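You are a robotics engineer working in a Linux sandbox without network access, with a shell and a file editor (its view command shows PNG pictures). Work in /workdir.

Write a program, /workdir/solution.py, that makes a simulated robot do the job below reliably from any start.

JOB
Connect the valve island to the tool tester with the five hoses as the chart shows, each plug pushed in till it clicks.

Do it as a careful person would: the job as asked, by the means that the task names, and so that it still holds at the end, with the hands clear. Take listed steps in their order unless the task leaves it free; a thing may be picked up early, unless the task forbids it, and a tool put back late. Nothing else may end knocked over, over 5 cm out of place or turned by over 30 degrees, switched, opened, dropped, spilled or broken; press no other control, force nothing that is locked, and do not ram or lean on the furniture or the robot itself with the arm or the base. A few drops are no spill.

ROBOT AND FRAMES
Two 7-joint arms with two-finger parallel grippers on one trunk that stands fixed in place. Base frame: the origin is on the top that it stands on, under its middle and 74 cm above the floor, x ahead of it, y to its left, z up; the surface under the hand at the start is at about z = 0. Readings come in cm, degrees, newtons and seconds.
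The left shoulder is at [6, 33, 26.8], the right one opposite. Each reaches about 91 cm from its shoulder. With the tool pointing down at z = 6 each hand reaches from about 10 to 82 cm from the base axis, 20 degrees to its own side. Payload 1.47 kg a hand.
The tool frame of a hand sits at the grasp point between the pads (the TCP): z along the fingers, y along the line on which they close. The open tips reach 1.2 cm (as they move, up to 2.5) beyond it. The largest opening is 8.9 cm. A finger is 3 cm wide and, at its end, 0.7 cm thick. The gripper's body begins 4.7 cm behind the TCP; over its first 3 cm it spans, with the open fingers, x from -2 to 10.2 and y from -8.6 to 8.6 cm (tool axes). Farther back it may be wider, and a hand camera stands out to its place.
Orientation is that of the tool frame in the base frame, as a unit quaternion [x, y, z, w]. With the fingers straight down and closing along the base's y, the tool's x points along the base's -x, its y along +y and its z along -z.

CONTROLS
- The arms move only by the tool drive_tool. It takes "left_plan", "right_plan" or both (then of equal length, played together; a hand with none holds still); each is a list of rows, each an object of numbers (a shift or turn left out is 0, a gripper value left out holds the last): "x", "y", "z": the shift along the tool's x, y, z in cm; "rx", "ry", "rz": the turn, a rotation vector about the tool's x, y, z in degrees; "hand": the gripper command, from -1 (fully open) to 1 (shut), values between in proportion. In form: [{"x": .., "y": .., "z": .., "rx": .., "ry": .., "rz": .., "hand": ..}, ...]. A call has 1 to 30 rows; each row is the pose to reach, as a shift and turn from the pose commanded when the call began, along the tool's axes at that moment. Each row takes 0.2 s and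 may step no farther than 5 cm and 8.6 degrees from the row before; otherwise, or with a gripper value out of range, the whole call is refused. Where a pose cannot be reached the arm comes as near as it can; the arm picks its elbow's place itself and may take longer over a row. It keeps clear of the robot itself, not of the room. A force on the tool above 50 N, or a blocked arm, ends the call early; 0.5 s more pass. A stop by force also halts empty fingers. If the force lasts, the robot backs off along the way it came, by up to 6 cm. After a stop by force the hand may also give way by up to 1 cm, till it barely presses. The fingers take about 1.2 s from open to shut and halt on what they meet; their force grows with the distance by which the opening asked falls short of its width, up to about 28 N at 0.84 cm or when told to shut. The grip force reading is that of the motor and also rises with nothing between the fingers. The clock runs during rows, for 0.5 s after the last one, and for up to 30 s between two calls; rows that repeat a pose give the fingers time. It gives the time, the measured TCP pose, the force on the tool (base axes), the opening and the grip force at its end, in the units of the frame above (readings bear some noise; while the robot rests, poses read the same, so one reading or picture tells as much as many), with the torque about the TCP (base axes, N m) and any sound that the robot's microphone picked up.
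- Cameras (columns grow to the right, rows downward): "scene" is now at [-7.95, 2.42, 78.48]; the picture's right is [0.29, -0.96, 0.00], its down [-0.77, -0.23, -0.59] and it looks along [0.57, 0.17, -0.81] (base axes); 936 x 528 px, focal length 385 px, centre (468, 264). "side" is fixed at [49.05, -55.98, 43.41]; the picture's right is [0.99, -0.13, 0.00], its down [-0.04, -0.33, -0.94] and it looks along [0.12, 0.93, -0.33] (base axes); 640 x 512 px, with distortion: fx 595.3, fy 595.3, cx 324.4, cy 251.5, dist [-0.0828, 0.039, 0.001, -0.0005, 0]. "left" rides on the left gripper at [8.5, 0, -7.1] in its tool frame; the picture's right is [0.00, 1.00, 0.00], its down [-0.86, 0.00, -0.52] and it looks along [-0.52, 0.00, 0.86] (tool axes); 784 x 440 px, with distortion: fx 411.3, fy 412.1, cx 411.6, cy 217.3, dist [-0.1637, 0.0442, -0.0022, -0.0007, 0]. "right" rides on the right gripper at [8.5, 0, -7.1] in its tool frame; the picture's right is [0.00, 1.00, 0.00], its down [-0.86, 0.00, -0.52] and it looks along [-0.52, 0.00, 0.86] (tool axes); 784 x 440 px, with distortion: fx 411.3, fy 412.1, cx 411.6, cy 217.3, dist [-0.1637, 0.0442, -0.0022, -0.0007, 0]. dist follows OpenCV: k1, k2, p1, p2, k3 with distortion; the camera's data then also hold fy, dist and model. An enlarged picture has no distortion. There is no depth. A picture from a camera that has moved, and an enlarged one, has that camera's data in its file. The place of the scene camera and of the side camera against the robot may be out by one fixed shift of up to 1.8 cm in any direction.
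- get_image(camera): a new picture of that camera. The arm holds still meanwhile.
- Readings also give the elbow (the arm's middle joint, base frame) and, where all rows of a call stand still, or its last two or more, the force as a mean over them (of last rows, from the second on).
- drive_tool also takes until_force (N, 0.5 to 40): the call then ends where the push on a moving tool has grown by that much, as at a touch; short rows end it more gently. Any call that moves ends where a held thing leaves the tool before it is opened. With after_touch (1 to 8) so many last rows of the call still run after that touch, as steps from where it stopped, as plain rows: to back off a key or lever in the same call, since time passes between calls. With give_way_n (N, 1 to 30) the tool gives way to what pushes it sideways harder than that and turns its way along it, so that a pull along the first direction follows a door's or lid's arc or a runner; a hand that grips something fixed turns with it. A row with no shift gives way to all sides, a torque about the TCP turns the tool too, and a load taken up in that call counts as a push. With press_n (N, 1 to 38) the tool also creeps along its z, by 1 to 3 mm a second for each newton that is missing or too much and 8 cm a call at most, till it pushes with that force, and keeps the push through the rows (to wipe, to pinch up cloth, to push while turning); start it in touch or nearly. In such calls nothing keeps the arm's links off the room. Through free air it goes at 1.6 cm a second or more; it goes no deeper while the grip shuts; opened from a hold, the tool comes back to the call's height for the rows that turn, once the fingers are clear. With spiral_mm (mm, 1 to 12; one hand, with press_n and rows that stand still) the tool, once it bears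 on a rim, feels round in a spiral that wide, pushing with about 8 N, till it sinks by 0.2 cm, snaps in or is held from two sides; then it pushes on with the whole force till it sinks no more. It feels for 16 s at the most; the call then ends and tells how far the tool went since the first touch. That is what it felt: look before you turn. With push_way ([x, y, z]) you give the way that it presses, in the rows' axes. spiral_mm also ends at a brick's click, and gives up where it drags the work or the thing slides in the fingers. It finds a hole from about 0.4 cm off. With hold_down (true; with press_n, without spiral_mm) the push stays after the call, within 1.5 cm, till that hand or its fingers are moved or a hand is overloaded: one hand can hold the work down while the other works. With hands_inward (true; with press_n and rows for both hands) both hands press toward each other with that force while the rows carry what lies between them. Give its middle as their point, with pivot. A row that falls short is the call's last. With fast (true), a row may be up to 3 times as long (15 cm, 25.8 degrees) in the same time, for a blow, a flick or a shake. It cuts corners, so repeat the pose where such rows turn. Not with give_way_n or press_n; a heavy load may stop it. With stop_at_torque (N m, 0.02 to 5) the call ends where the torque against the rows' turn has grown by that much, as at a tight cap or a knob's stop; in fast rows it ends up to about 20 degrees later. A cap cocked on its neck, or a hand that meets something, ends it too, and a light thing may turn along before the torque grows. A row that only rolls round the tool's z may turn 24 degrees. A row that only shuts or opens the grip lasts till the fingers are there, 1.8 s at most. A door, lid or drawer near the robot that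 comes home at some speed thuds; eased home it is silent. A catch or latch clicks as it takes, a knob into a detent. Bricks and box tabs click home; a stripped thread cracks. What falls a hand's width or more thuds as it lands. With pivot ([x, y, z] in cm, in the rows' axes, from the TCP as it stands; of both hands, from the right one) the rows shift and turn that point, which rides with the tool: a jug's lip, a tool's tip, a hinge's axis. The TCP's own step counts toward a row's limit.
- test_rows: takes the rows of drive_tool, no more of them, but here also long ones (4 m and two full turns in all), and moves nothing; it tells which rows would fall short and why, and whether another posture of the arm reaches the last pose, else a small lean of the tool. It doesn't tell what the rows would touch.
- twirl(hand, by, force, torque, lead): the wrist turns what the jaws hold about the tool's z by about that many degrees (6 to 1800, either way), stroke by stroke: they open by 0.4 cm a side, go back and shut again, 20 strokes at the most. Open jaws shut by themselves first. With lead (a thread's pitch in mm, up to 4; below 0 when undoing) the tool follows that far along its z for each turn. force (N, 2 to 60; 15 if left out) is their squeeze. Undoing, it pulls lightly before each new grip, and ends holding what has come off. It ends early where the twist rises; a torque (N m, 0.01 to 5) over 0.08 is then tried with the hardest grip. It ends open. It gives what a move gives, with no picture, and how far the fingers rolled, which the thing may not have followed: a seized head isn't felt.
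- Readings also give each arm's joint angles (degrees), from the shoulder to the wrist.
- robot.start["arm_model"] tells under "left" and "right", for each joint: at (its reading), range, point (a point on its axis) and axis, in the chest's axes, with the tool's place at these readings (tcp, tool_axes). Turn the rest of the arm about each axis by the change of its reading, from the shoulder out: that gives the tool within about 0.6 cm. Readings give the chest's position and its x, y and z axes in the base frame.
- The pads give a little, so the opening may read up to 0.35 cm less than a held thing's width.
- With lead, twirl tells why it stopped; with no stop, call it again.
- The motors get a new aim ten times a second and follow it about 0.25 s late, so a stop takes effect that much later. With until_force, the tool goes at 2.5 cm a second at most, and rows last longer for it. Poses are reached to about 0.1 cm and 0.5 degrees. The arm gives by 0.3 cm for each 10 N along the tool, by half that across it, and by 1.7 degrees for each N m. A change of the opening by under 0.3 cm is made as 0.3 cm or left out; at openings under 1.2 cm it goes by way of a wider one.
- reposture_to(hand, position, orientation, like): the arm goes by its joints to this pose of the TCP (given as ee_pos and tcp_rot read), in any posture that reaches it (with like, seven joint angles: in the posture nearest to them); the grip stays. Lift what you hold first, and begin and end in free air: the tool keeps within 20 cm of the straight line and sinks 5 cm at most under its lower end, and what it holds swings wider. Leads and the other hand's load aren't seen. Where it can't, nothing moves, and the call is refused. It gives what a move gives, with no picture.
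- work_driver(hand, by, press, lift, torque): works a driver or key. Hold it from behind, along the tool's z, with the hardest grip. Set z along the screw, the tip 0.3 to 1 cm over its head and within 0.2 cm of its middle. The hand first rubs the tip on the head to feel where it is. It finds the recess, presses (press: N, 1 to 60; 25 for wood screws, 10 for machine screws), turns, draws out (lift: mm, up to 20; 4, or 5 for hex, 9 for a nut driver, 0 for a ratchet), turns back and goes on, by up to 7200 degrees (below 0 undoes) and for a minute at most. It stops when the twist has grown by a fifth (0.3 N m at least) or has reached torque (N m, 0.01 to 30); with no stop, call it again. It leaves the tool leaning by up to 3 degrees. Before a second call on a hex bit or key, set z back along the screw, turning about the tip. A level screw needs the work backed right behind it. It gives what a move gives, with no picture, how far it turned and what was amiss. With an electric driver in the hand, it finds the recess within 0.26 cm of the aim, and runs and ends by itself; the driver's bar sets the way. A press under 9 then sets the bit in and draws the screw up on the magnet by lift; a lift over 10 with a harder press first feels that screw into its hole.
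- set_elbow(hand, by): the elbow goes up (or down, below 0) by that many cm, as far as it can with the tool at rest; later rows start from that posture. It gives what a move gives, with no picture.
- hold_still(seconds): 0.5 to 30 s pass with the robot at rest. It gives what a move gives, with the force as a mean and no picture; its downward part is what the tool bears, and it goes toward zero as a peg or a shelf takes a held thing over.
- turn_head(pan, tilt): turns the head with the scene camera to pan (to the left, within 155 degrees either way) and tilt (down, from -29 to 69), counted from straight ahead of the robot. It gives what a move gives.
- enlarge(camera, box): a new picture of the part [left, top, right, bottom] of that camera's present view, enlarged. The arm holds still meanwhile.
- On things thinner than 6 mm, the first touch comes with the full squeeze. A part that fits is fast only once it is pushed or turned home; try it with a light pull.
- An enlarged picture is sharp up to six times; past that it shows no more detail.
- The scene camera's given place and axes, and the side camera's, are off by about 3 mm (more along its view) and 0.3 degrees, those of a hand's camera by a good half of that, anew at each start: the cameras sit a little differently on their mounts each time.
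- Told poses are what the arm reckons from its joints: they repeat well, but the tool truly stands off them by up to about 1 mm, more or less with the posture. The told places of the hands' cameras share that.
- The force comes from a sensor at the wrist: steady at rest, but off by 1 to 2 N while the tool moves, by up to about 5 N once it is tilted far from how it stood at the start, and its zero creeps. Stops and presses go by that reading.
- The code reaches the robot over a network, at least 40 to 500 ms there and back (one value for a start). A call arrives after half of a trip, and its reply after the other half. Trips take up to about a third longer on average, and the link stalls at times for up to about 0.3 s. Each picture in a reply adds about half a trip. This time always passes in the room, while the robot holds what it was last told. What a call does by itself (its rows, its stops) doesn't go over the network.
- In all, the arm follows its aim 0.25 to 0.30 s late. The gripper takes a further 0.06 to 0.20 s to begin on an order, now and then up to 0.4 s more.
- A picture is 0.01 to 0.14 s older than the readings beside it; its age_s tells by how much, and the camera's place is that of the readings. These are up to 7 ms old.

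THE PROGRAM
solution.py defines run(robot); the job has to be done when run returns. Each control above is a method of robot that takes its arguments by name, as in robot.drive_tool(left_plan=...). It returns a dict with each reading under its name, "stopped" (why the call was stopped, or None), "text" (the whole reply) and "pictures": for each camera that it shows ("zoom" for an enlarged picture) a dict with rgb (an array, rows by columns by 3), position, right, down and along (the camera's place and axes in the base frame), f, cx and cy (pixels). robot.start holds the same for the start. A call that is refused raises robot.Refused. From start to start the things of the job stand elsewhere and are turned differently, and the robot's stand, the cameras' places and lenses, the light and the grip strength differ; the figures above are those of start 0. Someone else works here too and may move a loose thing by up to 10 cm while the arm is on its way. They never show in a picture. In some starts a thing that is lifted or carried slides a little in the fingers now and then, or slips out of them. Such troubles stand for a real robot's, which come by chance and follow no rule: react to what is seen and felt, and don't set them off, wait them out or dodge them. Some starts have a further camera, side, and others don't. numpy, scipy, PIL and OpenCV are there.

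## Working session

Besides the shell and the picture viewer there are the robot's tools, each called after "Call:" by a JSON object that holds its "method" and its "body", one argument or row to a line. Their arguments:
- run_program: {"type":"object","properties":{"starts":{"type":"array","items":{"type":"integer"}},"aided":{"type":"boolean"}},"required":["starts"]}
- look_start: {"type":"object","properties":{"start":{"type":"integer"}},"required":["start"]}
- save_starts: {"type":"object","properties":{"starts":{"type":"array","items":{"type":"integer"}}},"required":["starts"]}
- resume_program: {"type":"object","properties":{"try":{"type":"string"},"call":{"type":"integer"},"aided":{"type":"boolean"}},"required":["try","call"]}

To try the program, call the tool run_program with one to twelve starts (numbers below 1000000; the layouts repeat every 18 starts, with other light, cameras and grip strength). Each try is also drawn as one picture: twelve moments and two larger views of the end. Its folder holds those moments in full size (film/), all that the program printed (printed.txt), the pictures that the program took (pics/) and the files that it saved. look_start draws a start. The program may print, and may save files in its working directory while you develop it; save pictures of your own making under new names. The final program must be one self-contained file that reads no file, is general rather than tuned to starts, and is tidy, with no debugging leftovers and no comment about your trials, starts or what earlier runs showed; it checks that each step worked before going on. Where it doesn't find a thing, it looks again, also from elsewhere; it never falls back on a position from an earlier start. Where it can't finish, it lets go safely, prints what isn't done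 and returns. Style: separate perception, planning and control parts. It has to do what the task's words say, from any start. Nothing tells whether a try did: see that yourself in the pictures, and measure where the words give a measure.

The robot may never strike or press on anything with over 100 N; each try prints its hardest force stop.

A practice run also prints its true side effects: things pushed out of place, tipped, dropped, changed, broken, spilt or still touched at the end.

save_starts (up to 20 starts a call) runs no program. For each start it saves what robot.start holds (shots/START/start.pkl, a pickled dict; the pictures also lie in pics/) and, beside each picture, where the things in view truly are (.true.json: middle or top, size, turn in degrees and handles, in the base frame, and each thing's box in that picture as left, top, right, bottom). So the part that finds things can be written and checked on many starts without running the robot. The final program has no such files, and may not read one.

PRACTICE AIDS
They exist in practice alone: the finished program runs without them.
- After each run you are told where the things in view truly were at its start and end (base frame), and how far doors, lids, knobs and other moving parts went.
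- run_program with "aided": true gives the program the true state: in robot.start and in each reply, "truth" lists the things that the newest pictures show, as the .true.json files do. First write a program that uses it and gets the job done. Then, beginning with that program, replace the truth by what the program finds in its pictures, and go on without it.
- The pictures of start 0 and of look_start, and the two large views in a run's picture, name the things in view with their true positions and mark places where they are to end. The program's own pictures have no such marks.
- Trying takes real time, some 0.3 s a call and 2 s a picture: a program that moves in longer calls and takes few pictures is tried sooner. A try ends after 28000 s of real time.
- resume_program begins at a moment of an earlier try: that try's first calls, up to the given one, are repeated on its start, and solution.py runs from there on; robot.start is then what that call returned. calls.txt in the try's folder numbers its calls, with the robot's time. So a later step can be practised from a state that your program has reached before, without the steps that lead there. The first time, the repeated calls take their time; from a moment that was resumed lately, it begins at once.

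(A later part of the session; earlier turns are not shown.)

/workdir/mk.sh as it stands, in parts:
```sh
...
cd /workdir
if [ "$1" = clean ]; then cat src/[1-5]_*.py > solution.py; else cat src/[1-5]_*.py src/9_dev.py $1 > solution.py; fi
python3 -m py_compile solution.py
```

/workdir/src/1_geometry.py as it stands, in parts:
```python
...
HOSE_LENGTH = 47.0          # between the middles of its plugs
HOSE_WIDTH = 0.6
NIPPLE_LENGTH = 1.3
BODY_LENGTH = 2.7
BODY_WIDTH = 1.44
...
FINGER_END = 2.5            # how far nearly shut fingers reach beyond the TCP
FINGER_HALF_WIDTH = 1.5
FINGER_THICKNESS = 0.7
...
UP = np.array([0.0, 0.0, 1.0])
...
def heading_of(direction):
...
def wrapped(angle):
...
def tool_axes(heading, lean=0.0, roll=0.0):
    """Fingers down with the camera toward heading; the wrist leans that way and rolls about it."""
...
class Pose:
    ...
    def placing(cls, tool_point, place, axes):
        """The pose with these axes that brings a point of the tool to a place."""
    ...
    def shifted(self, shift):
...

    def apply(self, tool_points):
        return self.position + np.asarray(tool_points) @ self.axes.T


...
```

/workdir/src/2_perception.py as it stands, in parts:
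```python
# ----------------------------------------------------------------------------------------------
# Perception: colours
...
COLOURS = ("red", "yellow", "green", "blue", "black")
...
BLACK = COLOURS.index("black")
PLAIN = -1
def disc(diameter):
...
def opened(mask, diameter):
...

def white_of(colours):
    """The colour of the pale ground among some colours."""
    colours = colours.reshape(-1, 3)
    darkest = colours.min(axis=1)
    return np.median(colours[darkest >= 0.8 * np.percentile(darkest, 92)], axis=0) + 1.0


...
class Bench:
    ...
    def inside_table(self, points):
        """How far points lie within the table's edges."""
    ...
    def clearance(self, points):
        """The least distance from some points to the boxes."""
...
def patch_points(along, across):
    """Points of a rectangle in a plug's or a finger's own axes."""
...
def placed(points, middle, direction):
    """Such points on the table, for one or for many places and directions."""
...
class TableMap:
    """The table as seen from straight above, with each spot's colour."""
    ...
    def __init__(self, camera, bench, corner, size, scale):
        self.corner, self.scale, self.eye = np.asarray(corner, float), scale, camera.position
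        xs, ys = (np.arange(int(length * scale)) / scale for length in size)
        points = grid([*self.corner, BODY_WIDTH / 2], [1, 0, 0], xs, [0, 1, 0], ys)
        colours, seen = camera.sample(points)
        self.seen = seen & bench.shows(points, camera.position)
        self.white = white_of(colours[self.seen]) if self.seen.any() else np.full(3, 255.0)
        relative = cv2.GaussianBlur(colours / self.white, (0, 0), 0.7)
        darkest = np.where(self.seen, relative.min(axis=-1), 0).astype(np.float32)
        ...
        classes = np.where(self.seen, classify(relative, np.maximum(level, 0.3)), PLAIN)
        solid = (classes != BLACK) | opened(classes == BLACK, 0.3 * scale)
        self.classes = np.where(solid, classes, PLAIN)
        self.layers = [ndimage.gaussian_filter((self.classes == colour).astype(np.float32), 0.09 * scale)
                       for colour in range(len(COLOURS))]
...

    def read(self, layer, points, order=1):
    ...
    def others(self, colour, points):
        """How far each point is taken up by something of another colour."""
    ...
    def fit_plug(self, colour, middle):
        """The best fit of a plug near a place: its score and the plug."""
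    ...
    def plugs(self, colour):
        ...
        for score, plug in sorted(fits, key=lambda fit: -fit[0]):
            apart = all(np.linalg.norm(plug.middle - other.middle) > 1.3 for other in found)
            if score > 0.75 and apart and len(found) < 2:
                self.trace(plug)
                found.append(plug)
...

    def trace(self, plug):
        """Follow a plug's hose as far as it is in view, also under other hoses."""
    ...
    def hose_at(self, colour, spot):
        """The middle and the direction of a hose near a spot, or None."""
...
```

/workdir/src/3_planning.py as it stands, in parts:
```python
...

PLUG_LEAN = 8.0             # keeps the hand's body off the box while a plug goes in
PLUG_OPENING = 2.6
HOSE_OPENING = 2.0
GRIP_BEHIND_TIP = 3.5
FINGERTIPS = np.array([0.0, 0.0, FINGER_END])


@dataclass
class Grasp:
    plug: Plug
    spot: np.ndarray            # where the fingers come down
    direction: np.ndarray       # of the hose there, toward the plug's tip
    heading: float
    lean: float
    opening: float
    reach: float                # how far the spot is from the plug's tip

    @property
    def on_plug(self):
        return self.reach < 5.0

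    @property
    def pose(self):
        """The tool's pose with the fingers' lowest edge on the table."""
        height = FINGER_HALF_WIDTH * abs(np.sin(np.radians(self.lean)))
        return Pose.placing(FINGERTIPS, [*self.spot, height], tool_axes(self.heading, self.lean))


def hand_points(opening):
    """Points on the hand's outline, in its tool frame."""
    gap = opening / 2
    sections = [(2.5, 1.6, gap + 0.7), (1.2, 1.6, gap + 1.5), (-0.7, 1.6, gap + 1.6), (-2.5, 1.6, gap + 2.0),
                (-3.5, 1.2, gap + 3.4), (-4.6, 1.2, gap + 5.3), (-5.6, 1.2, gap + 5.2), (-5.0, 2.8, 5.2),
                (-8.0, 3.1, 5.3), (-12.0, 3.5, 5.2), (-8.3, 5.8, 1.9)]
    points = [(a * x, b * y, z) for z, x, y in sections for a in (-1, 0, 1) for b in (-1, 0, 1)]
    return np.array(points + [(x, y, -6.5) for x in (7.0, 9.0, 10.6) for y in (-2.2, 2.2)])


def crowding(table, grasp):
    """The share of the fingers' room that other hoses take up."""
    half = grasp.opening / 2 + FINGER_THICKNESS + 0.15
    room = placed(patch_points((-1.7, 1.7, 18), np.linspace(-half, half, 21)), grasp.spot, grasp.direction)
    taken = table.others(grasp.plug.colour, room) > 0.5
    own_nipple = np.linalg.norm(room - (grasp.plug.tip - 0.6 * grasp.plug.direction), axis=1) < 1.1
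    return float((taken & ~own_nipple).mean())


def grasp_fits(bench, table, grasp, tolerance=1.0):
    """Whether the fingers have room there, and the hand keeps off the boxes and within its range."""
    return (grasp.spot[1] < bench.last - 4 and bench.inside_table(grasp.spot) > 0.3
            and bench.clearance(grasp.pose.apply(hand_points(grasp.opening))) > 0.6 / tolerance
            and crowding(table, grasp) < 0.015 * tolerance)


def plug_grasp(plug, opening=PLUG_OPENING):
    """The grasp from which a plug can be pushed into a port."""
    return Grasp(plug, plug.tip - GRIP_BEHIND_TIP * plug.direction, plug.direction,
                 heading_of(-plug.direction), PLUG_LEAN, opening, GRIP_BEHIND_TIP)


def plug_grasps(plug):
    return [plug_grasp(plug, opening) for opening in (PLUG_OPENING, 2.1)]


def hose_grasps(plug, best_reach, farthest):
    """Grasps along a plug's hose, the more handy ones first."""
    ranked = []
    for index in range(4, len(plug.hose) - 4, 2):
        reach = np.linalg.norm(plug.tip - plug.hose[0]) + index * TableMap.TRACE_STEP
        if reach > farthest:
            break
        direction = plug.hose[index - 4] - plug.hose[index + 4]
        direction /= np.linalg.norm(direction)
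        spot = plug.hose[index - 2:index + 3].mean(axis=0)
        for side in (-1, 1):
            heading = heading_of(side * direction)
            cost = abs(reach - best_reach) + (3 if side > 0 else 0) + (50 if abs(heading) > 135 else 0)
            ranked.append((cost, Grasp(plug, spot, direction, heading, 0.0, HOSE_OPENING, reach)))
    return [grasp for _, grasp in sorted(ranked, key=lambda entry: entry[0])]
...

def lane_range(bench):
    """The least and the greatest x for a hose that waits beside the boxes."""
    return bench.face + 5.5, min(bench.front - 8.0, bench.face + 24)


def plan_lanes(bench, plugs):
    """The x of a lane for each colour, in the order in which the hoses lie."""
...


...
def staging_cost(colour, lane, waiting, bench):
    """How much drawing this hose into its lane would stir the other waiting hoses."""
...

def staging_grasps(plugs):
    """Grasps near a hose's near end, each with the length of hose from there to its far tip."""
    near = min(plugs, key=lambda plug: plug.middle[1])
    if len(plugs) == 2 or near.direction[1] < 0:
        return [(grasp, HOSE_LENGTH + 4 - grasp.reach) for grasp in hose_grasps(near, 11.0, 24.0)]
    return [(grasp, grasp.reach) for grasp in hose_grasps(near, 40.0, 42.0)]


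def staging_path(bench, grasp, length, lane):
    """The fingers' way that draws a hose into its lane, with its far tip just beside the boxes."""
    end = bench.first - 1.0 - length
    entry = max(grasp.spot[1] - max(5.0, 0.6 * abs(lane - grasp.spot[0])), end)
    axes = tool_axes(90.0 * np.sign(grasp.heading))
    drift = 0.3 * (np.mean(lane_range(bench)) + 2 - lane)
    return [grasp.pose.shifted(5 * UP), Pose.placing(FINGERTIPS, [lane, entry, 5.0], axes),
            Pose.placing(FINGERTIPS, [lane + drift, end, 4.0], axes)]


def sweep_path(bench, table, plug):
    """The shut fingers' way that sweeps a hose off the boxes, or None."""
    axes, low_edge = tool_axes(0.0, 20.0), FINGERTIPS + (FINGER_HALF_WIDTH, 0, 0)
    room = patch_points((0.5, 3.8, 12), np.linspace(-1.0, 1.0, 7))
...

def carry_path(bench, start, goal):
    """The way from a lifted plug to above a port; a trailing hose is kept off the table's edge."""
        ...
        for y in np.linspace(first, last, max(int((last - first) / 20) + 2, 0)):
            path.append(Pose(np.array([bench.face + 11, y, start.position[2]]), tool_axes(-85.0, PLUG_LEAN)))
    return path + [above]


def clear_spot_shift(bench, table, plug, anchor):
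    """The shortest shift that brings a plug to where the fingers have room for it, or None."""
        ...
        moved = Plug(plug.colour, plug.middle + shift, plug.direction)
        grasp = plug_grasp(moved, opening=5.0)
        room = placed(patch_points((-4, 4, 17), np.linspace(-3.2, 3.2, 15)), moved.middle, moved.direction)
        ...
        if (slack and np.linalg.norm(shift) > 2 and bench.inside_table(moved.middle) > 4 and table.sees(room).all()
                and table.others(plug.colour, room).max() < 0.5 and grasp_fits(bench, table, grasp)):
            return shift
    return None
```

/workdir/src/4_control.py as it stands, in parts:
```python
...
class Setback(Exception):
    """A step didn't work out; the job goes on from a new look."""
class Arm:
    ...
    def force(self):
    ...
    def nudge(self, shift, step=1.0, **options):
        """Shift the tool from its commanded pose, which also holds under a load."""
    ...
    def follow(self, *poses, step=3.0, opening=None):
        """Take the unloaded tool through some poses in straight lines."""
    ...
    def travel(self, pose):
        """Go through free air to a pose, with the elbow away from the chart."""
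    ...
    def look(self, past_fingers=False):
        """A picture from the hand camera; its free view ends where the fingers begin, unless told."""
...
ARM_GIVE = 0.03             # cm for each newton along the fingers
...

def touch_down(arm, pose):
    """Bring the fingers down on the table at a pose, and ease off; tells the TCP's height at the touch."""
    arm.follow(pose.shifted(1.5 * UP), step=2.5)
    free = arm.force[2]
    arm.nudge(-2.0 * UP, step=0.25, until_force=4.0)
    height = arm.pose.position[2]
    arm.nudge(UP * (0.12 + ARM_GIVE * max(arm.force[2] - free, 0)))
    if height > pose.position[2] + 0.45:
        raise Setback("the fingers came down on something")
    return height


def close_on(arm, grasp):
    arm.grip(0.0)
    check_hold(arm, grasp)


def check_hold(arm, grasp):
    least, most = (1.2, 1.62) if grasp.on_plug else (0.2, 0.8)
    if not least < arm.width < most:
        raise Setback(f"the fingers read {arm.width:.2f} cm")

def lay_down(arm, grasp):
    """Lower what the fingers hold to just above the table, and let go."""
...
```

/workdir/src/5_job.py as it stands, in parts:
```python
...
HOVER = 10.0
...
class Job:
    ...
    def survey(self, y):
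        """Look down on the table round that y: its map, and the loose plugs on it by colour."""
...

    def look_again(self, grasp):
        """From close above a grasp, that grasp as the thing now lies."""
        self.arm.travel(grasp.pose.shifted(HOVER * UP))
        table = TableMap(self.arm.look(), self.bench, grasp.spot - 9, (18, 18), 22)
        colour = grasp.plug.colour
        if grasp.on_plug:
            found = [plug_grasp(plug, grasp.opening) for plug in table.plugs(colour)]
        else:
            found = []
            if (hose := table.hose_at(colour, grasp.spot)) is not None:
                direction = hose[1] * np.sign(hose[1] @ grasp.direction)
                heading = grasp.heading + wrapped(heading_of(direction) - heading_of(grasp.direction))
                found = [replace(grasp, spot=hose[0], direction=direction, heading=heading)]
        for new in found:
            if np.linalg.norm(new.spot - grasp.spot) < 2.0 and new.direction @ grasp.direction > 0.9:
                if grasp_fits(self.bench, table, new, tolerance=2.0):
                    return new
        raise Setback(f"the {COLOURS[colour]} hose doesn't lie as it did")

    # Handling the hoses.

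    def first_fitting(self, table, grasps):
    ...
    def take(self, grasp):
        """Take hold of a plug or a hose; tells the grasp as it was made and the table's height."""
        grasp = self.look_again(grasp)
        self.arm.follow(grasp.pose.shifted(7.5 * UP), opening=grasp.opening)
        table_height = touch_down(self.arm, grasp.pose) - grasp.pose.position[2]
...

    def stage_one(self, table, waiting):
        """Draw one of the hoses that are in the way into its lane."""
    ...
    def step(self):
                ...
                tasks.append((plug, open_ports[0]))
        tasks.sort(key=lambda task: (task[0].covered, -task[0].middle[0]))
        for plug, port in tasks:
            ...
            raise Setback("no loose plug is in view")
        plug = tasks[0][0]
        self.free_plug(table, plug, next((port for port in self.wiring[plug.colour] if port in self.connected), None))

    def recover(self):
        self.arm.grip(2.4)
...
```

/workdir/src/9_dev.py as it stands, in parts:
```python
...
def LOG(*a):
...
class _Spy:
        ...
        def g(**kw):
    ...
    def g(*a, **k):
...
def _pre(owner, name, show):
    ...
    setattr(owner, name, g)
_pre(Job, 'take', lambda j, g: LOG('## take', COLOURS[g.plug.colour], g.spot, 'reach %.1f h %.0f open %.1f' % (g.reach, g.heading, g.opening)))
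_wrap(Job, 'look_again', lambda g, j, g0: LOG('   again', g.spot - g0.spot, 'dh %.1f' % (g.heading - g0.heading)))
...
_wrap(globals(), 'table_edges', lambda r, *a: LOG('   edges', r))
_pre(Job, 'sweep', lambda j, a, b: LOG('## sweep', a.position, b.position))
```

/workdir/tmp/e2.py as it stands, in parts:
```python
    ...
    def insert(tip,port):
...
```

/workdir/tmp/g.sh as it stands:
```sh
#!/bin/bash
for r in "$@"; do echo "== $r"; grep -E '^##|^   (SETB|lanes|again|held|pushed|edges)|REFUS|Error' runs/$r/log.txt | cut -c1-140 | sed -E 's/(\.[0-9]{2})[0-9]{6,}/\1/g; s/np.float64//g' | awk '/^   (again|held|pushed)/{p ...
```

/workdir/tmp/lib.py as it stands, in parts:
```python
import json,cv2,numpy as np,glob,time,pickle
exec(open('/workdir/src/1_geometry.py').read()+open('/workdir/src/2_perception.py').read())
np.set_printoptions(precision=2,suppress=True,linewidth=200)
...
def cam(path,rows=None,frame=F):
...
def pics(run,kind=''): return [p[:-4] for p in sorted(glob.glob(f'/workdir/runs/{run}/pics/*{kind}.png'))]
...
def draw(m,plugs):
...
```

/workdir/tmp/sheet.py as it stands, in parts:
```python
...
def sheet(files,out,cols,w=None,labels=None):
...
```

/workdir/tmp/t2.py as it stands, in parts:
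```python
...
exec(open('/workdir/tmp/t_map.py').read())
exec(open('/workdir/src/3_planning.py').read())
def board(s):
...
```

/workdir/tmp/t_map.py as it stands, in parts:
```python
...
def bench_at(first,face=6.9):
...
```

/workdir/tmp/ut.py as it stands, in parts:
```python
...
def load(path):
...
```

```bash
cd /workdir && cat > tmp/ed.py <<'E'
def sub(p,a,b):
    s=open(p).read(); assert s.count(a)==1,(p,a,s.count(a)); open(p,'w').write(s.replace(a,b))
def cut(p,a,z,b):
    s=open(p).read(); i=s.index(a); j=s.index(z,i) if z else len(s); open(p,'w').write(s[:i]+b+s[j:])
G,P,L,C,J,D=['/workdir/src/'+n for n in ('1_geometry.py','2_perception.py','3_planning.py','4_control.py','5_job.py','9_dev.py')]
E
python3 - <<'E'
exec(open('tmp/ed.py').read())
sub(G,"    def apply(self, tool_points):",'''    def backed(self, distance):
        """The pose drawn back along the fingers."""
        return self.shifted(-distance * self.axes[:, 2])

    def apply(self, tool_points):''')
sub(P,"def white_of(",'''def closed(mask, diameter):
    return cv2.morphologyEx(mask.astype(np.uint8), cv2.MORPH_CLOSE, disc(diameter)) > 0


def white_of(''')
cut(P,"        solid = (classes != BLACK)","        self.layers =",'''        # Thin dark lines are shadows, and thin pale lines in black are highlights.
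        black = closed(opened(classes == BLACK, 0.3 * scale), 0.7 * scale)
        self.classes = np.where(np.isin(classes, (BLACK, PLAIN)), np.where(black, BLACK, PLAIN), classes)
        self.bulky = opened(self.classes != PLAIN, 1.05 * scale)
''')
cut(P,"            apart = all(","                self.trace(plug)",'''            taken = [point for other in found for point in (other.middle, *other.hose[:-15])]
            if score > 0.75 and len(found) < 2 and all(np.linalg.norm(plug.middle - point) > 1.3 for point in taken):
''')
cut(L,"PLUG_LEAN = 8.0","def hand_points",'''PLUG_LEAN = 8.0             # keeps the hand's body off the box while a plug goes in
PLUG_OPENINGS = (2.5, 2.05)
HOSE_OPENING = 1.7
GRIP_BEHIND_TIP = 3.5
FINGERTIPS = np.array([0.0, 0.0, FINGER_END])


@dataclass
class Grasp:
    plug: Plug
    spot: np.ndarray            # where the fingers come down
    direction: np.ndarray       # of the hose there, toward the plug's tip
    reach: float                # how far the spot is from the plug's tip
    opening: float
    heading: float
    lean: float = 0.0
    roll: float = 0.0

    @property
    def on_plug(self):
        return self.reach < 5.0

    @property
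    def width(self):
        return BODY_WIDTH if self.on_plug else HOSE_WIDTH

    @property
    def pose(self):
        """The tool's pose astride the thing, with the fingers' lowest edge on the table."""
        axes = tool_axes(self.heading, self.lean, self.roll)
        height = np.abs(axes[2, :2]) @ (FINGER_HALF_WIDTH, self.opening / 2 + FINGER_THICKNESS)
        pose = Pose.placing(FINGERTIPS, [*self.spot, self.width / 2], axes)
        return pose.backed((self.width / 2 - height) / axes[2, 2])


''')
cut(L,"def crowding","# ------",'''def crowding(table, grasp):
    """The share of the fingers' room that is taken up; the fingers thicken upward, so plugs need more."""
    def strips(inner, outer):
        across = np.linspace(inner, outer, 8)
        return placed(patch_points((-1.7, 1.7, 18), np.r_[-across, across]), grasp.spot, grasp.direction)

    gap, back = grasp.opening / 2, grasp.opening / 2 + FINGER_THICKNESS
    between = table.others(grasp.plug.colour, strips(0.0, gap)) > 0.5
    under = table.read(table.things, strips(gap, back + 0.35)) > 0.5
    beside = table.read(table.bulky, strips(back, back + 0.7)) > 0.5
    return max(between.mean() - 0.06, under.mean(), beside.mean())


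def grasp_fits(bench, table, grasp, tolerance=1.0):
    """Whether the fingers have room there, and the hand keeps off the boxes."""
    return (bench.inside_table(grasp.spot) > 0.3
            and bench.clearance(grasp.pose.apply(hand_points(grasp.opening))) > 0.4 / tolerance
            and crowding(table, grasp) < 0.015 * tolerance)


def plug_grasps(plug):
    """Grasps from which a plug can be pushed into a port."""
    return [Grasp(plug, plug.tip - GRIP_BEHIND_TIP * plug.direction, plug.direction, GRIP_BEHIND_TIP, opening,
                  heading_of(-plug.direction), PLUG_LEAN) for opening in PLUG_OPENINGS]


def hose_grasps(plug, best_reach, farthest):
    """Grasps along a plug's hose, the more handy ones first."""
    grasps = []
    for index in range(4, len(plug.hose) - 4, 2):
        reach = np.linalg.norm(plug.tip - plug.hose[0]) + index * TableMap.TRACE_STEP
        direction = plug.hose[index - 4] - plug.hose[index + 4]
        direction /= np.linalg.norm(direction)
        spot = plug.hose[index - 2:index + 3].mean(axis=0)
        grasps += [Grasp(plug, spot, direction, reach, HOSE_OPENING, heading)
                   for heading in (heading_of(direction), heading_of(-direction))
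                   if reach <= farthest and abs(heading) < 135]
    return sorted(grasps, key=lambda grasp: abs(grasp.reach - best_reach) + abs(grasp.heading - 90) / 40)


def wall_grasps(bench, plugs):
    """Grasps on a hose that lies along the boxes, with the wrist rolled away from them."""
    ranked = []
    for plug in plugs:
        on_plug = [Grasp(plug, plug.middle, plug.direction, NIPPLE_LENGTH + BODY_LENGTH / 2, 2.3, heading)
                   for heading in (heading_of(plug.direction), heading_of(-plug.direction))]
        for grasp in on_plug + hose_grasps(plug, 0.0, 26.0):
            for roll in (0, 8, 16, 22, 28) if grasp.on_plug else (0, 6, 11):
                # Far along the bench the stretched arm comes near the chart.
                cost = roll / grasp.width + 0.1 * grasp.spot[1] + (50 if grasp.spot[1] > bench.last - 4 else 0)
                ranked.append((cost, replace(grasp, roll=roll * np.sign(grasp.heading))))
    return [grasp for _, grasp in sorted(ranked, key=lambda entry: entry[0]) if grasp.spot[0] < bench.face + 9]


''')
cut(L,"def lane_range","def plan_lanes",'''def lane_range(bench):
    """The least and the greatest x for a hose that waits beside the boxes."""
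    return bench.face + 3.5, min(bench.front - 7.5, bench.face + 24)


''')
cut(L,"def staging_grasps","def carry_path",'''def staging_grasps(plugs):
    """Grasps near a hose's near end."""
    near = min(plugs, key=lambda plug: plug.middle[1])
    return hose_grasps(near, 11.0, 24.0) if near.direction[1] < 0 else hose_grasps(near, 39.0, 42.0)[:24]


def staging_path(bench, grasp, lane, obstacle):
    """The fingers' way that draws a hose into its lane, with its far tip just beside the boxes."""
    whole = HOSE_LENGTH + 4
    end_x = lane + 0.3 * (np.mean(lane_range(bench)) + 2 - lane)
    far_tip = max(bench.first - 1.0, obstacle[1] + 7.5 + whole if end_x > obstacle[0] - 8 else -np.inf)
    end_y = far_tip - (whole - grasp.reach if grasp.plug.direction[1] < 0 else grasp.reach)
    entry_y = max(grasp.spot[1] - max(5.0, 0.6 * abs(lane - grasp.spot[0])), end_y)
    entry_x = max(lane, bench.face + 7.5) if entry_y > bench.first - 6 else lane
    axes = tool_axes(90.0 * np.sign(grasp.heading))
    return [grasp.pose.backed(5.0), Pose.placing(FINGERTIPS, [entry_x, entry_y, 5.0], axes),
            Pose.placing(FINGERTIPS, [lane, max(min(entry_y, bench.first - 10), end_y), 5.0], axes),
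            Pose.placing(FINGERTIPS, [end_x, end_y, 4.0], axes)]


''')
sub(L,"""            path.append(Pose(np.array([bench.face + 11, y, start.position[2]]), tool_axes(-85.0, PLUG_LEAN)))""",
"""            x = np.clip(start.position[0], bench.face + 9, bench.front - 13)
            path.append(Pose(np.array([x, y, start.position[2]]), tool_axes(-85.0, PLUG_LEAN)))""")
sub(L,"grasp = plug_grasp(moved, opening=5.0)","grasp = replace(plug_grasps(moved)[0], opening=5.0)")
sub(L,"""                and table.others(plug.colour, room).max() < 0.5 and grasp_fits(bench, table, grasp)):""",
"""                and table.others(plug.colour, room).max() < 0.5
                and bench.clearance(grasp.pose.apply(hand_points(grasp.opening))) > 0.5):""")
cut(C,"def touch_down","def check_hold",'''def touch_down(arm, pose):
    """Bring the fingers down on the table at a pose, and ease off; tells the TCP's height at the touch."""
    arm.follow(pose.backed(1.6), step=2.5)
    free = arm.force[2]
    arm.nudge(2.1 * pose.axes[:, 2], step=0.25, until_force=4.0)
    height = arm.pose.position[2]
    arm.nudge(UP * (0.12 + ARM_GIVE * max(arm.force[2] - free, 0)))
    if height > pose.position[2] + 0.35:
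        raise Setback("the fingers came down on something")
    return height


def close_on(arm, grasp):
    """Shut the fingers; a rolled hand follows its lower finger down."""
    sink = abs(np.sin(np.radians(grasp.roll))) * ((grasp.opening - grasp.width) / 2 + 0.2)
    arm.nudge(-sink * UP, opening=0.0)
    check_hold(arm, grasp)


''')
cut(J,"    def look_again","    # Handling",'''    def look_again(self, grasp):
        """From close above a grasp, that grasp as the thing now lies."""
        self.arm.travel(grasp.pose.backed(HOVER))
        table = TableMap(self.arm.look(), self.bench, grasp.spot - 9, (18, 18), 22)
        colour = grasp.plug.colour
        if grasp.on_plug:
            found = [(plug, plug.tip - grasp.reach * plug.direction, plug.direction) for plug in table.plugs(colour)]
        elif (hose := table.hose_at(colour, grasp.spot)) is not None:
            found = [(grasp.plug, hose[0], hose[1] * np.sign(hose[1] @ grasp.direction))]
        else:
            found = []
        for plug, spot, direction in found:
            turn = wrapped(heading_of(direction) - heading_of(grasp.direction))
            new = replace(grasp, plug=plug, spot=spot, direction=direction, heading=grasp.heading + turn)
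            if np.linalg.norm(spot - grasp.spot) < 2.0 and abs(turn) < 25:
                if grasp_fits(self.bench, table, new, tolerance=2.0):
                    return new
        raise Setback(f"the {COLOURS[colour]} hose doesn't lie as it did")

''')
sub(J,"grasp.pose.shifted(7.5 * UP), opening","grasp.pose.backed(7.5), opening")
cut(J,"    def stage_one","    def carry",'''    def shift_by(self, grasp, shift):
        """Take a hose or a plug and lay it down a little way off."""
        grasp, _ = self.take(grasp)
        lifted = grasp.pose.backed(5.0)
        self.arm.follow(lifted, Pose(np.r_[grasp.pose.position[:2] + shift, lifted.position[2]], lifted.axes))
        check_hold(self.arm, grasp)
        lay_down(self.arm, grasp)

    def stage_one(self, table, waiting):
        """Draw one of the hoses that are in the way into its lane, or first off the boxes."""
        for colour in sorted(waiting, key=lambda c: staging_cost(c, self.lanes[c], waiting, self.bench)):
            grasp = self.first_fitting(table, staging_grasps(waiting[colour]))
            if grasp is not None:
                grasp, _ = self.take(grasp)
                other_base = self.idle_arm.model.points[0] @ self.arm.frame
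                self.arm.follow(*staging_path(self.bench, grasp, self.lanes[colour], other_base))
                check_hold(self.arm, grasp)
                return lay_down(self.arm, grasp)
        for plugs in waiting.values():
            grasp = self.first_fitting(table, wall_grasps(self.bench, plugs))
            if grasp is not None:
                return self.shift_by(grasp, (self.bench.face + 13 - grasp.spot[0], -2.0))
        raise Setback("no hose can be drawn aside")

    def free_plug(self, table, plugs, anchor):
        """Move one of some plugs by its hose to where the fingers have room for it."""
        for plug in plugs:
            grasp = self.first_fitting(table, hose_grasps(plug, 8.0, 15.0))
            shift = clear_spot_shift(self.bench, table, plug, anchor)
            if grasp is not None and shift is not None:
                return self.shift_by(grasp, shift)
        for plug in plugs:
            grasp = self.first_fitting(table, hose_grasps(plug, 15.0, 42.0))
            if grasp is not None:
                return self.shift_by(grasp, -7.0 * grasp.direction)
        raise Setback("no plug can be freed")

''')
sub(J,"(task[0].covered, -task[0].middle[0])","(task[0].covered > 0.3, -task[1].place[1])")
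cut(J,"        plug = tasks[0][0]","    def recover",'''        anchor = self.wiring[begun[0]][0] if begun else None
        self.free_plug(table, [plug for plug, _ in tasks], anchor)

''')
sub(D,"_pre(Job, 'sweep', lambda j, a, b: LOG('## sweep', a.position, b.position))","_pre(Job, 'shift_by', lambda j, g, s: LOG('## shift', np.array(s)))")
sub(D,"'reach %.1f h %.0f open %.1f' % (g.reach, g.heading, g.opening)","'r%.1f h%.0f o%.1f roll%.0f' % (g.reach, g.heading, g.opening, g.roll)")
E
./mk.sh && cat > tmp/t3.py <<'E'
__name__='x'
exec(open('/workdir/tmp/t_map.py').read())
exec(open('/workdir/src/3_planning.py').read())
print(tool_axes(90,0,20)[:,2],tool_axes(-90,0,-20)[:,2])
for path,first in (('012_start0/pics/079',43.3),('012_start0/pics/108',43.3),('012_start4/pics/095',43.3),('012_start4/pics/028',43.3),('009_start8/pics/',38.3)):
    if path.endswith('/'):
        print([(p[-8:],cam(p).position.round()) for p in pics('008_start8','left')][-3:]);continue
    b=bench_at(first);t,P=survey(b,'runs/'+path+'_left')
    for k in range(5):
        pl=[p for p in P if p.colour==k]
        f=lambda gs:next((f'{g.spot} r{g.reach:.0f} h{g.heading:.0f} roll{g.roll} o{g.opening}' for g in gs if grasp_fits(b,t,g)),None)
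        print(COLOURS[k],[p.middle.round(1).tolist() for p in pl],'| stage',f(staging_grasps(pl)),'| plug',f(plug_grasps(max(pl,key=lambda p:p.middle[1]))),'| wall',f(wall_grasps(b,pl)))
E
python3 tmp/t3.py
```

```text
[-0.34  0.   -0.94] [-0.34 -0.   -0.94]
edges 35.300000000000004 91.7
red [[27.8, 39.1]] | stage [25.15 10.87] r31 h85 roll0.0 o1.7 | plug [27.8  38.28] r4 h-92 roll0.0 o2.5 | wall None
yellow [[17.9, 39.6]] | stage None | plug None | wall None
green [[17.0, 36.5]] | stage None | plug None | wall None
blue [[9.0, 36.9], [9.6, 82.5]] | stage None | plug None | wall [ 9.   36.93] r3 h-91 roll-0.0 o2.3
black [[19.8, 40.1], [25.0, 85.1]] | stage [20.97 48.02] r11 h86 roll0.0 o1.7 | plug [25.03 84.27] r4 h-91 roll0.0 o2.5 | wall None
edges 35.300000000000004 91.7
red [[27.8, 39.1]] | stage None | plug None | wall None
yellow [[17.9, 39.6]] | stage None | plug None | wall None
green [[17.0, 36.4]] | stage None | plug None | wall None
blue [[9.0, 36.9], [9.6, 82.5]] | stage None | plug None | wall [ 9.   36.89] r3 h-92 roll-0.0 o2.3
black [[25.3, 38.3]] | stage None | plug None | wall None
edges 35.300000000000004 91.9
red [[28.0, 39.6]] | stage [25.53 11.27] r31 h86 roll0.0 o1.7 | plug [27.99 38.71] r4 h-91 roll0.0 o2.5 | wall None
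yellow [[18.3, 39.7]] | stage [18.12 14.54] r28 h78 roll0.0 o1.7 | plug None | wall None
green [[14.2, 39.3]] | stage [15.39 14.92] r27 h105 roll0.0 o1.7 | plug [14.19 38.43] r4 h-91 roll0.0 o2.5 | wall [14.89 16.44] r26 h110 roll0.0 o1.7
blue [[21.4, 39.6]] | stage [20.05 11.22] r31 h87 roll0.0 o1.7 | plug None | wall None
black [[25.1, 30.4], [27.2, 75.9]] | stage [25.36 36.83] r9 h89 roll0.0 o1.7 | plug [27.16 75.01] r4 h-93 roll0.0 o2.5 | wall None
edges 35.5 91.7
red [[29.1, 32.0], [30.8, 77.5]] | stage [29.28 40.04] r11 h92 roll0.0 o1.7 | plug [30.8  76.64] r4 h-93 roll0.0 o2.5 | wall None
yellow [[15.1, 41.1], [16.5, 86.7]] | stage [15.32 49.13] r11 h94 roll0.0 o1.7 | plug [16.49 85.8 ] r4 h-91 roll0.0 o2.5 | wall [15.13 41.13] r3 h-92 roll-0.0 o2.3
green [[13.5, 27.0], [9.4, 72.2]] | stage [12.81 34.99] r11 h98 roll0.0 o1.7 | plug None | wall [13.55 27.03] r3 h-85 roll-0.0 o2.3
blue [[21.9, 36.1], [20.5, 81.8]] | stage [21.6  44.11] r11 h96 roll0.0 o1.7 | plug [20.48 80.93] r4 h-88 roll0.0 o2.5 | wall None
black [[25.2, 30.2], [27.3, 75.8]] | stage [25.47 38.24] r11 h92 roll0.0 o1.7 | plug [27.26 74.91] r4 h-93 roll0.0 o2.5 | wall None
[('030_left', array([19., 56., 42.])), ('032_left', array([23., 42., 38.])), ('034_left', array([29., 57., 47.]))]
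```

Call:
{"method": "run_program", "body": {
  "starts": [0,4]
}}

```text
start 0: the program ran to its end; ended at 227 s after 149 calls; force stops 0; side effects: none; picture: runs/013_start0/film.png
truly, at the start (base frame, cm): blue hose middle [48.4, 36.0, 0.4]; blue hose plug middle [32.3, 19.8, 0.7], turned 134.0 degrees; blue hose plug middle [65.0, 51.7, 0.7], turned 130.0 degrees; green hose middle [46.1, 23.0, 0.4]; green hose plug middle [33.9, 3.7, 0.7], turned 148.0 degrees; green hose plug middle [60.5, 40.8, 0.7], turned 135.0 degrees; red hose middle [64.4, 19.7, 0.4]; red hose plug middle [47.7, 4.1, 0.7], turned 133.0 degrees; red hose plug middle [81.3, 35.1, 0.7], turned 133.0 degrees; yellow hose middle [55.3, 23.1, 0.5]; yellow hose plug middle [42.5, 4.1, 0.7], turned 143.0 degrees; yellow hose plug middle [66.7, 42.8, 0.7], turned 151.0 degrees; black hose middle [60.4, 28.0, 0.4]; black hose plug middle [41.9, 14.6, 0.7], turned -55.0 degrees; black hose plug middle [77.8, 42.6, 0.7], turned -47.0 degrees; air line chart middle [30.6, 54.4, 16.8], turned 62.0 degrees
truly, at the end (base frame, cm): blue hose middle [21.8, 2.1, 0.4]; blue hose plug middle [5.5, -13.9, 0.7], turned 129.0 degrees; blue hose plug middle [37.2, 19.0, 0.7], turned -42.0 degrees; green hose middle [24.0, 0.0, 0.4]; green hose plug middle [7.5, -15.9, 0.7], turned -46.0 degrees; green hose plug middle [39.4, 16.8, 0.7], turned -42.0 degrees; red hose middle [31.0, -7.2, 0.4]; red hose plug middle [14.1, -22.6, 0.7], turned 133.0 degrees; red hose plug middle [48.0, 8.0, 0.7], turned 153.0 degrees; yellow hose middle [64.0, 32.3, 1.3]; yellow hose plug middle [51.9, 14.0, 0.7], turned -49.0 degrees; yellow hose plug middle [62.6, 51.5, 4.2], turned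 -128.0 degrees; black hose middle [28.9, -4.9, 0.4]; black hose plug middle [11.7, -20.0, 0.7], turned -47.0 degrees; black hose plug middle [45.6, 10.6, 0.7], turned -46.0 degrees

start 4: the program ran to its end; ended at 499 s after 366 calls; force stops 0; side effects: none; picture: runs/013_start4/film.png
truly, at the start (base frame, cm): blue hose middle [56.3, 27.0, 0.4]; blue hose plug middle [40.7, 10.3, 0.7], turned 137.0 degrees; blue hose plug middle [71.9, 43.6, 0.7], turned 137.0 degrees; green hose middle [42.9, 27.4, 0.4]; green hose plug middle [28.4, 9.7, 0.7], turned -40.0 degrees; green hose plug middle [57.6, 44.9, 0.7], turned 140.0 degrees; red hose middle [59.6, 17.9, 0.4]; red hose plug middle [42.9, 2.3, 0.7], turned 133.0 degrees; red hose plug middle [76.4, 33.4, 0.7], turned 133.0 degrees; yellow hose middle [56.0, 34.3, 0.4]; yellow hose plug middle [39.5, 18.6, 0.7], turned -47.0 degrees; yellow hose plug middle [72.7, 49.9, 0.7], turned -47.0 degrees; black hose middle [55.7, 19.3, 0.4]; black hose plug middle [39.0, 3.8, 0.7], turned -47.0 degrees; black hose plug middle [72.7, 34.6, 0.7], turned 132.0 degrees; air line chart middle [30.2, 50.3, 16.8], turned 54.0 degrees
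truly, at the end (base frame, cm): blue hose middle [53.3, 27.6, 2.9]; blue hose plug middle [36.2, 25.1, 4.2], turned -131.0 degrees; blue hose plug middle [55.0, 43.9, 4.2], turned -103.0 degrees; green hose middle [21.7, 2.1, 0.4]; green hose plug middle [5.3, -13.8, 0.7], turned -47.0 degrees; green hose plug middle [36.7, 19.3, 0.7], turned -39.0 degrees; red hose middle [58.3, 32.8, 2.3]; red hose plug middle [41.3, 30.2, 4.2], turned -132.0 degrees; red hose plug middle [60.1, 49.0, 4.2], turned 23.0 degrees; yellow hose middle [60.8, 35.4, 2.1]; yellow hose plug middle [43.8, 32.7, 4.2], turned -133.0 degrees; yellow hose plug middle [62.6, 51.5, 4.2], turned 30.0 degrees; black hose middle [60.9, 33.4, 2.3]; black hose plug middle [46.4, 35.2, 4.2], turned -117.0 degrees; black hose plug middle [57.5, 46.4, 4.2], turned -126.0 degrees
```

```bash
cd /workdir; tmp/g.sh 013_start0 013_start4; cat > tmp/sv.py <<'E'
# sheet of survey pictures of a run: sv.py run [from] [to] [cols] [width]
import sys
exec(open('/workdir/tmp/lib.py').read())
sys.path.insert(0,'/workdir/tmp');from sheet import sheet
fs=[p+'.png' for p in pics(sys.argv[1],'left') if json.load(open(p+'.json'))['position'][2]>47 and int(p[-9:-5].strip('/'))>20]
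print(len(fs))
a=[int(v) for v in sys.argv[2:]]+[0,99,3,520][len(sys.argv)-2:]
fs=fs[a[0]:a[1]]
sheet([cv2.imread(f)[:330] for f in fs],'/workdir/tmp/s.jpg',a[2],a[3],labels=[f[-12:-9] for f in fs])
E
python3 tmp/sv.py 013_start4 5 17
```

```text
== 013_start0

   edges ((35.35), (91.78))
   lanes {'blue': 10.5, 'green': 14.8, 'yellow': 19.2, 'black': 23.5, 'red': 27.9}
## take green [19.48 34.41] r10.7 h109 o1.7 roll0   again [-0.14 -0.25] dh -0.0
## take yellow [26.11 40.91] r10.7 h103 o1.7 roll0   again [-0.07 -0.2 ] dh -0.8
## take red [31.22 44.7 ] r10.7 h92 o1.7 roll0   again [-0.08 -0.14] dh -0.8
## take black [21.07 42.43] r11.4 h81 o1.7 roll0   again [-0.2  -0.21] dh -0.5
## shift [11. -2.]
## take blue [ 8.95 36.88] r2.7 h-91 o2.3 roll-0   again [-0.14  0.02] dh 0.0
## take blue [18.89 42.54] r10.6 h99 o1.7 roll0   again [-0.15 -0.22] dh -0.6
## connect yellow 9 [ 6.95 80.59  4.28]
## take yellow [20.74 36.77] r3.5 h-88 o2.5 roll0   again [-0.17  0.06] dh -1.0   held tip -3.70   held tip -3.84   pushed True [-1.44  0.12 -0.1 ]
## connected 9 aim error [-0.14  0.12 -0.1 ]
   SETBACK no plug can be freed
   SETBACK no plug can be freed
   SETBACK no plug can be freed
   SETBACK no plug can be freed
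== 013_start4

   edges ((35.41), (91.88))
   lanes {'green': 10.5, 'yellow': 14.9, 'blue': 19.2, 'black': 23.6, 'red': 27.9}
## take red [29.2  40.14] r10.7 h92 o1.7 roll0   again [-0.34 -0.2 ] dh -1.0
## take green [12.65 35.19] r10.7 h98 o1.7 roll0   again [-0.38 -0.24] dh 2.3
## take yellow [15.2 49.2] r10.6 h94 o1.7 roll0   again [-0.39 -0.25] dh -0.8
## take blue [21.47 44.13] r10.7 h96 o1.7 roll0   again [-0.33 -0.22] dh -0.4
## take black [25.29 38.44] r10.6 h92 o1.7 roll0   again [-0.26 -0.26] dh -0.6
## connect yellow 9 [ 7.01 80.68  4.25]
## take yellow [16.98 38.81] r3.5 h-87 o2.5 roll0   again [-0.25 -0.07] dh 0.0   held tip -3.62   held tip -3.66   pushed True [-1.53  0.01 -0.05]
## connected 9 aim error [-0.23  0.01 -0.05]
## connect yellow 3 [ 6.99 54.15  4.23]
## take yellow [24.01 47.18] r3.5 h78 o2.5 roll0   again [-0.27 -0.03] dh 0.0   held tip -3.68   held tip -3.68   pushed True [-1.26 -0.08  0.  ]
## connected 3 aim error [-0.19 -0.07 -0.05]
## connect red 8 [ 7.   77.11  4.25]
## take red [28.33 38.71] r3.5 h-92 o2.0 roll0   again [-0.26 -0.03] dh 0.0   held tip -3.70   held tip -3.72   pushed True [-1.32  0.04  0.  ]
## connected 8 aim error [-0.21 -0.02 -0.05]
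## connect red 2 [ 6.98 50.56  4.23]
## take red [31.84 44.98] r3.5 h100 o2.5 roll0   again [-0.14  0.25] dh -1.0   held tip -3.66   held tip -3.62   pushed True [-1.31 -0.03  0.05]
## connected 2 aim error [-0.22 -0.05  0.01]
## connect black 7 [ 6.99 73.54  4.25]
## take black [24.98 38.51] r3.5 h-90 o2.5 roll0   again [-0.29  0.07] dh -3.0   held tip -3.60   held tip -3.76   pushed True [-1.28  0.02 -0.04]
## connected 7 aim error [-0.19 -0.04 -0.03]
## connect black 4 [ 6.99 57.74  4.23]
## take black [29.79 41.08] r3.5 h93 o2.5 roll0   again [-0.27 -0.09] dh 1.0   held tip -3.78   held tip -3.88   pushed True [-1.33  0.01 -0.04]
## connected 4 aim error [-0.22 -0.03 -0.07]
## connect blue 6 [ 6.98 69.97  4.25]
## take blue [20.71 38.79] r3.5 h-90 o2.5 roll0
   SETBACK the blue hose doesn't lie as it did
## connect blue 6 [ 6.98 69.97  4.25]
## take blue [20.68 38.87] r3.5 h-90 o2.5 roll0   again [-0.2   0.02] dh 0.0   held tip -3.54   held tip -3.54   pushed True [-1.31 -0.05  0.01]
## connected 6 aim error [-0.24 -0.08 -0.06]
## connect blue 0 [ 6.97 43.39  4.23]
## take blue [28.21 37.09] r3.5 h88 o2.5 roll0   again [-0.24  0.02] dh 0.0   held tip -3.66   held tip -3.72   pushed True [-1.26  0.01  0.05]
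## connected 0 aim error [-0.2  -0.07 -0.01]
## connect green 5 [ 6.97 66.4   4.25]
## take green [12.79 38.42] r3.5 h-83 o2.5 roll0
   SETBACK the green hose doesn't lie as it did
## connect green 5 [ 6.97 66.4   4.25]
## take green [12.77 38.47] r3.5 h-83 o2.5 roll0
   SETBACK the green hose doesn't lie as it did
## connect green 5 [ 6.97 66.4   4.25]
## take green [12.79 38.47] r3.5 h-83 o2.5 roll0
   SETBACK the green hose doesn't lie as it did
18
```

View /workdir/tmp/s.jpg

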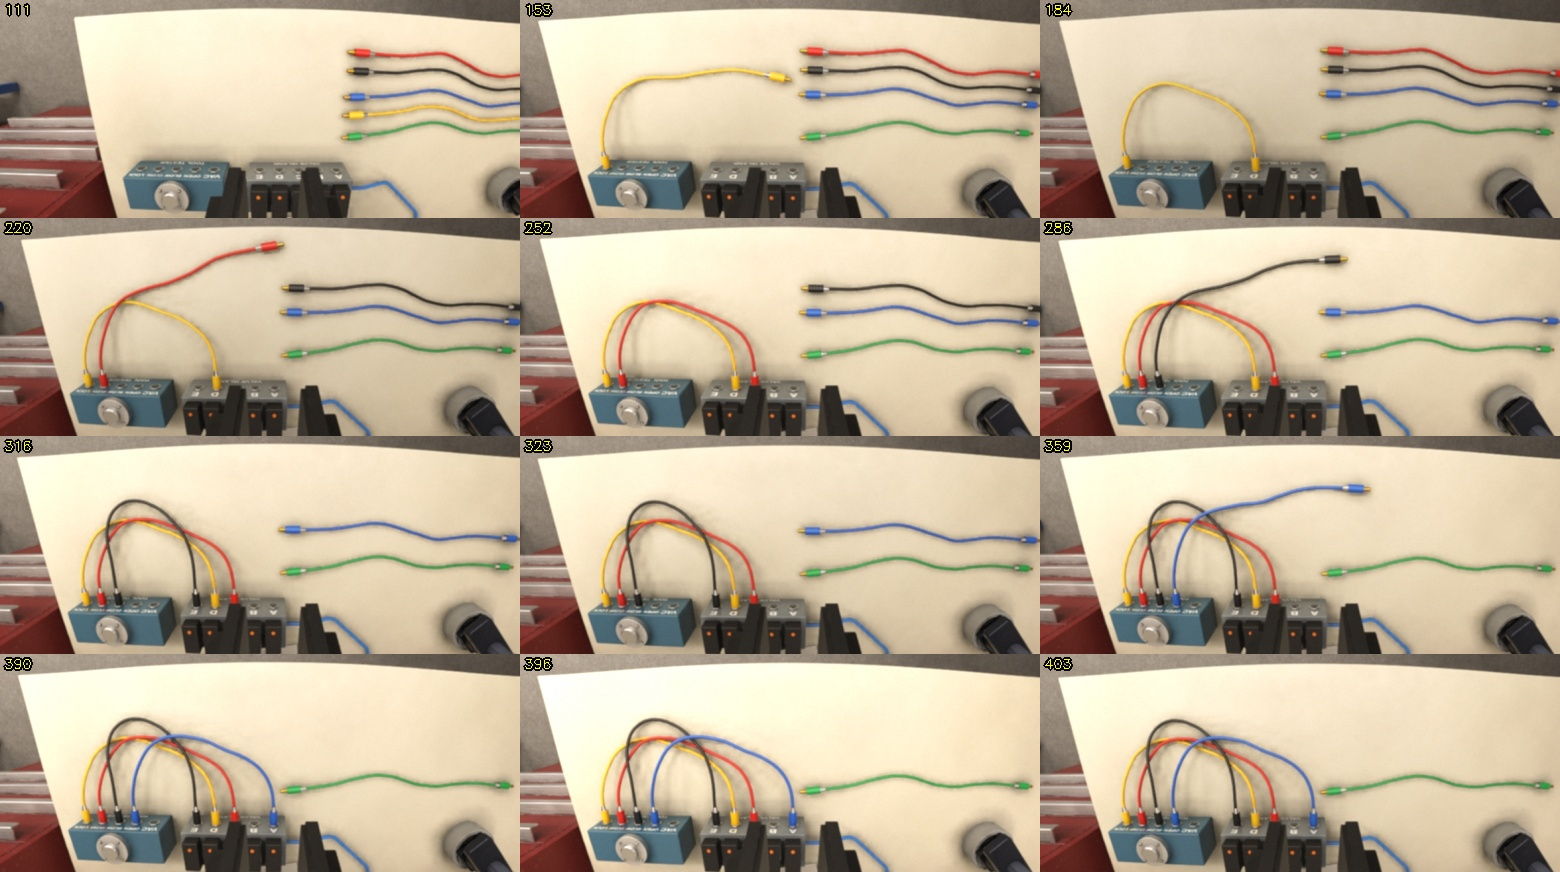

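```bash
cd /workdir && grep -B9 -m1 'no plug can' runs/013_start0/log.txt | cut -c1-160; cat > tmp/t4.py <<'E'
__name__='x'
exec(open('/workdir/tmp/t_map.py').read())
exec(open('/workdir/src/3_planning.py').read())
b=bench_at(43.3);b.front,b.end=35.3,91.8
ps=pics('013_start4','left');ims=[]
for p,spot in (([p for p in ps if 316<int(p[-8:-5])<323][0],(20.7,38.8)),(ps[-2],(12.8,38.5))):
    c=cam(p,255);t=TableMap(c,b,np.array(spot)-9,(18,18),22)
    for k in (2,3):
        s,pl=t.fit_plug(k,np.array(spot)+(0,0.8));print(p[-8:],COLOURS[k],round(s,2),pl)
    ims+=[cv2.imread(p+'.png')[:400,190:590],draw(t,[])]
p=pics('013_start0','left')[-1];t,P=survey(bench_at(43.3),p)
ims+=[cv2.imread(p+'.png')[:400,190:590],draw(t,P)[:400,200:600]]
sheet(ims,'tmp/s.jpg',4,400)
E
python3 tmp/t4.py
```

```text
## connected 9 aim error [-0.14  0.12 -0.1 ]
135 213.2 follow<rise<survey p [ 9.34 80.74 13.95] h0 F [-0.    0.14  0.1 ] w 2.33 q [31, 64, -78, 80, 54, 84, -89]
136 215.5 travel<survey<step p [22.8  43.23 41.47] h0 F [-0.21  0.21  0.1 ] w 2.33 q [107, 45, -122, 98, 47, 100, -55]
137 get_image look<survey<step<work
   plugs red [([28.4, 39.3], 87, 101, 0.0)]
   plugs yellow [([26.91, 46.83], -93, 105, 0.0), ([10.52, 83.03], -5, 6, 0.0)]
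   plugs green [([16.18, 39.33], 95, 101, 0.0)]
   plugs blue [([13.11, 39.37], 96, 101, 0.0)]
   plugs black [([24.88, 39.41], 90, 101, 0.0)]
   SETBACK no plug can be freed
319_left green 0.47 Plug(colour=2, middle=array([20.46, 39.72]), direction=array([0.02, 1.  ]), covered=0.0)
319_left blue 1.21 Plug(colour=3, middle=array([20.5 , 39.75]), direction=array([0., 1.]), covered=0.0)
405_left green 1.2 Plug(colour=2, middle=array([12.4 , 39.38]), direction=array([-0.1 ,  0.99]), covered=0.0)
405_left blue 0.49 Plug(colour=3, middle=array([12.35, 39.3 ]), direction=array([-0.07,  1.  ]), covered=0.0)
edges 35.300000000000004 91.9
```

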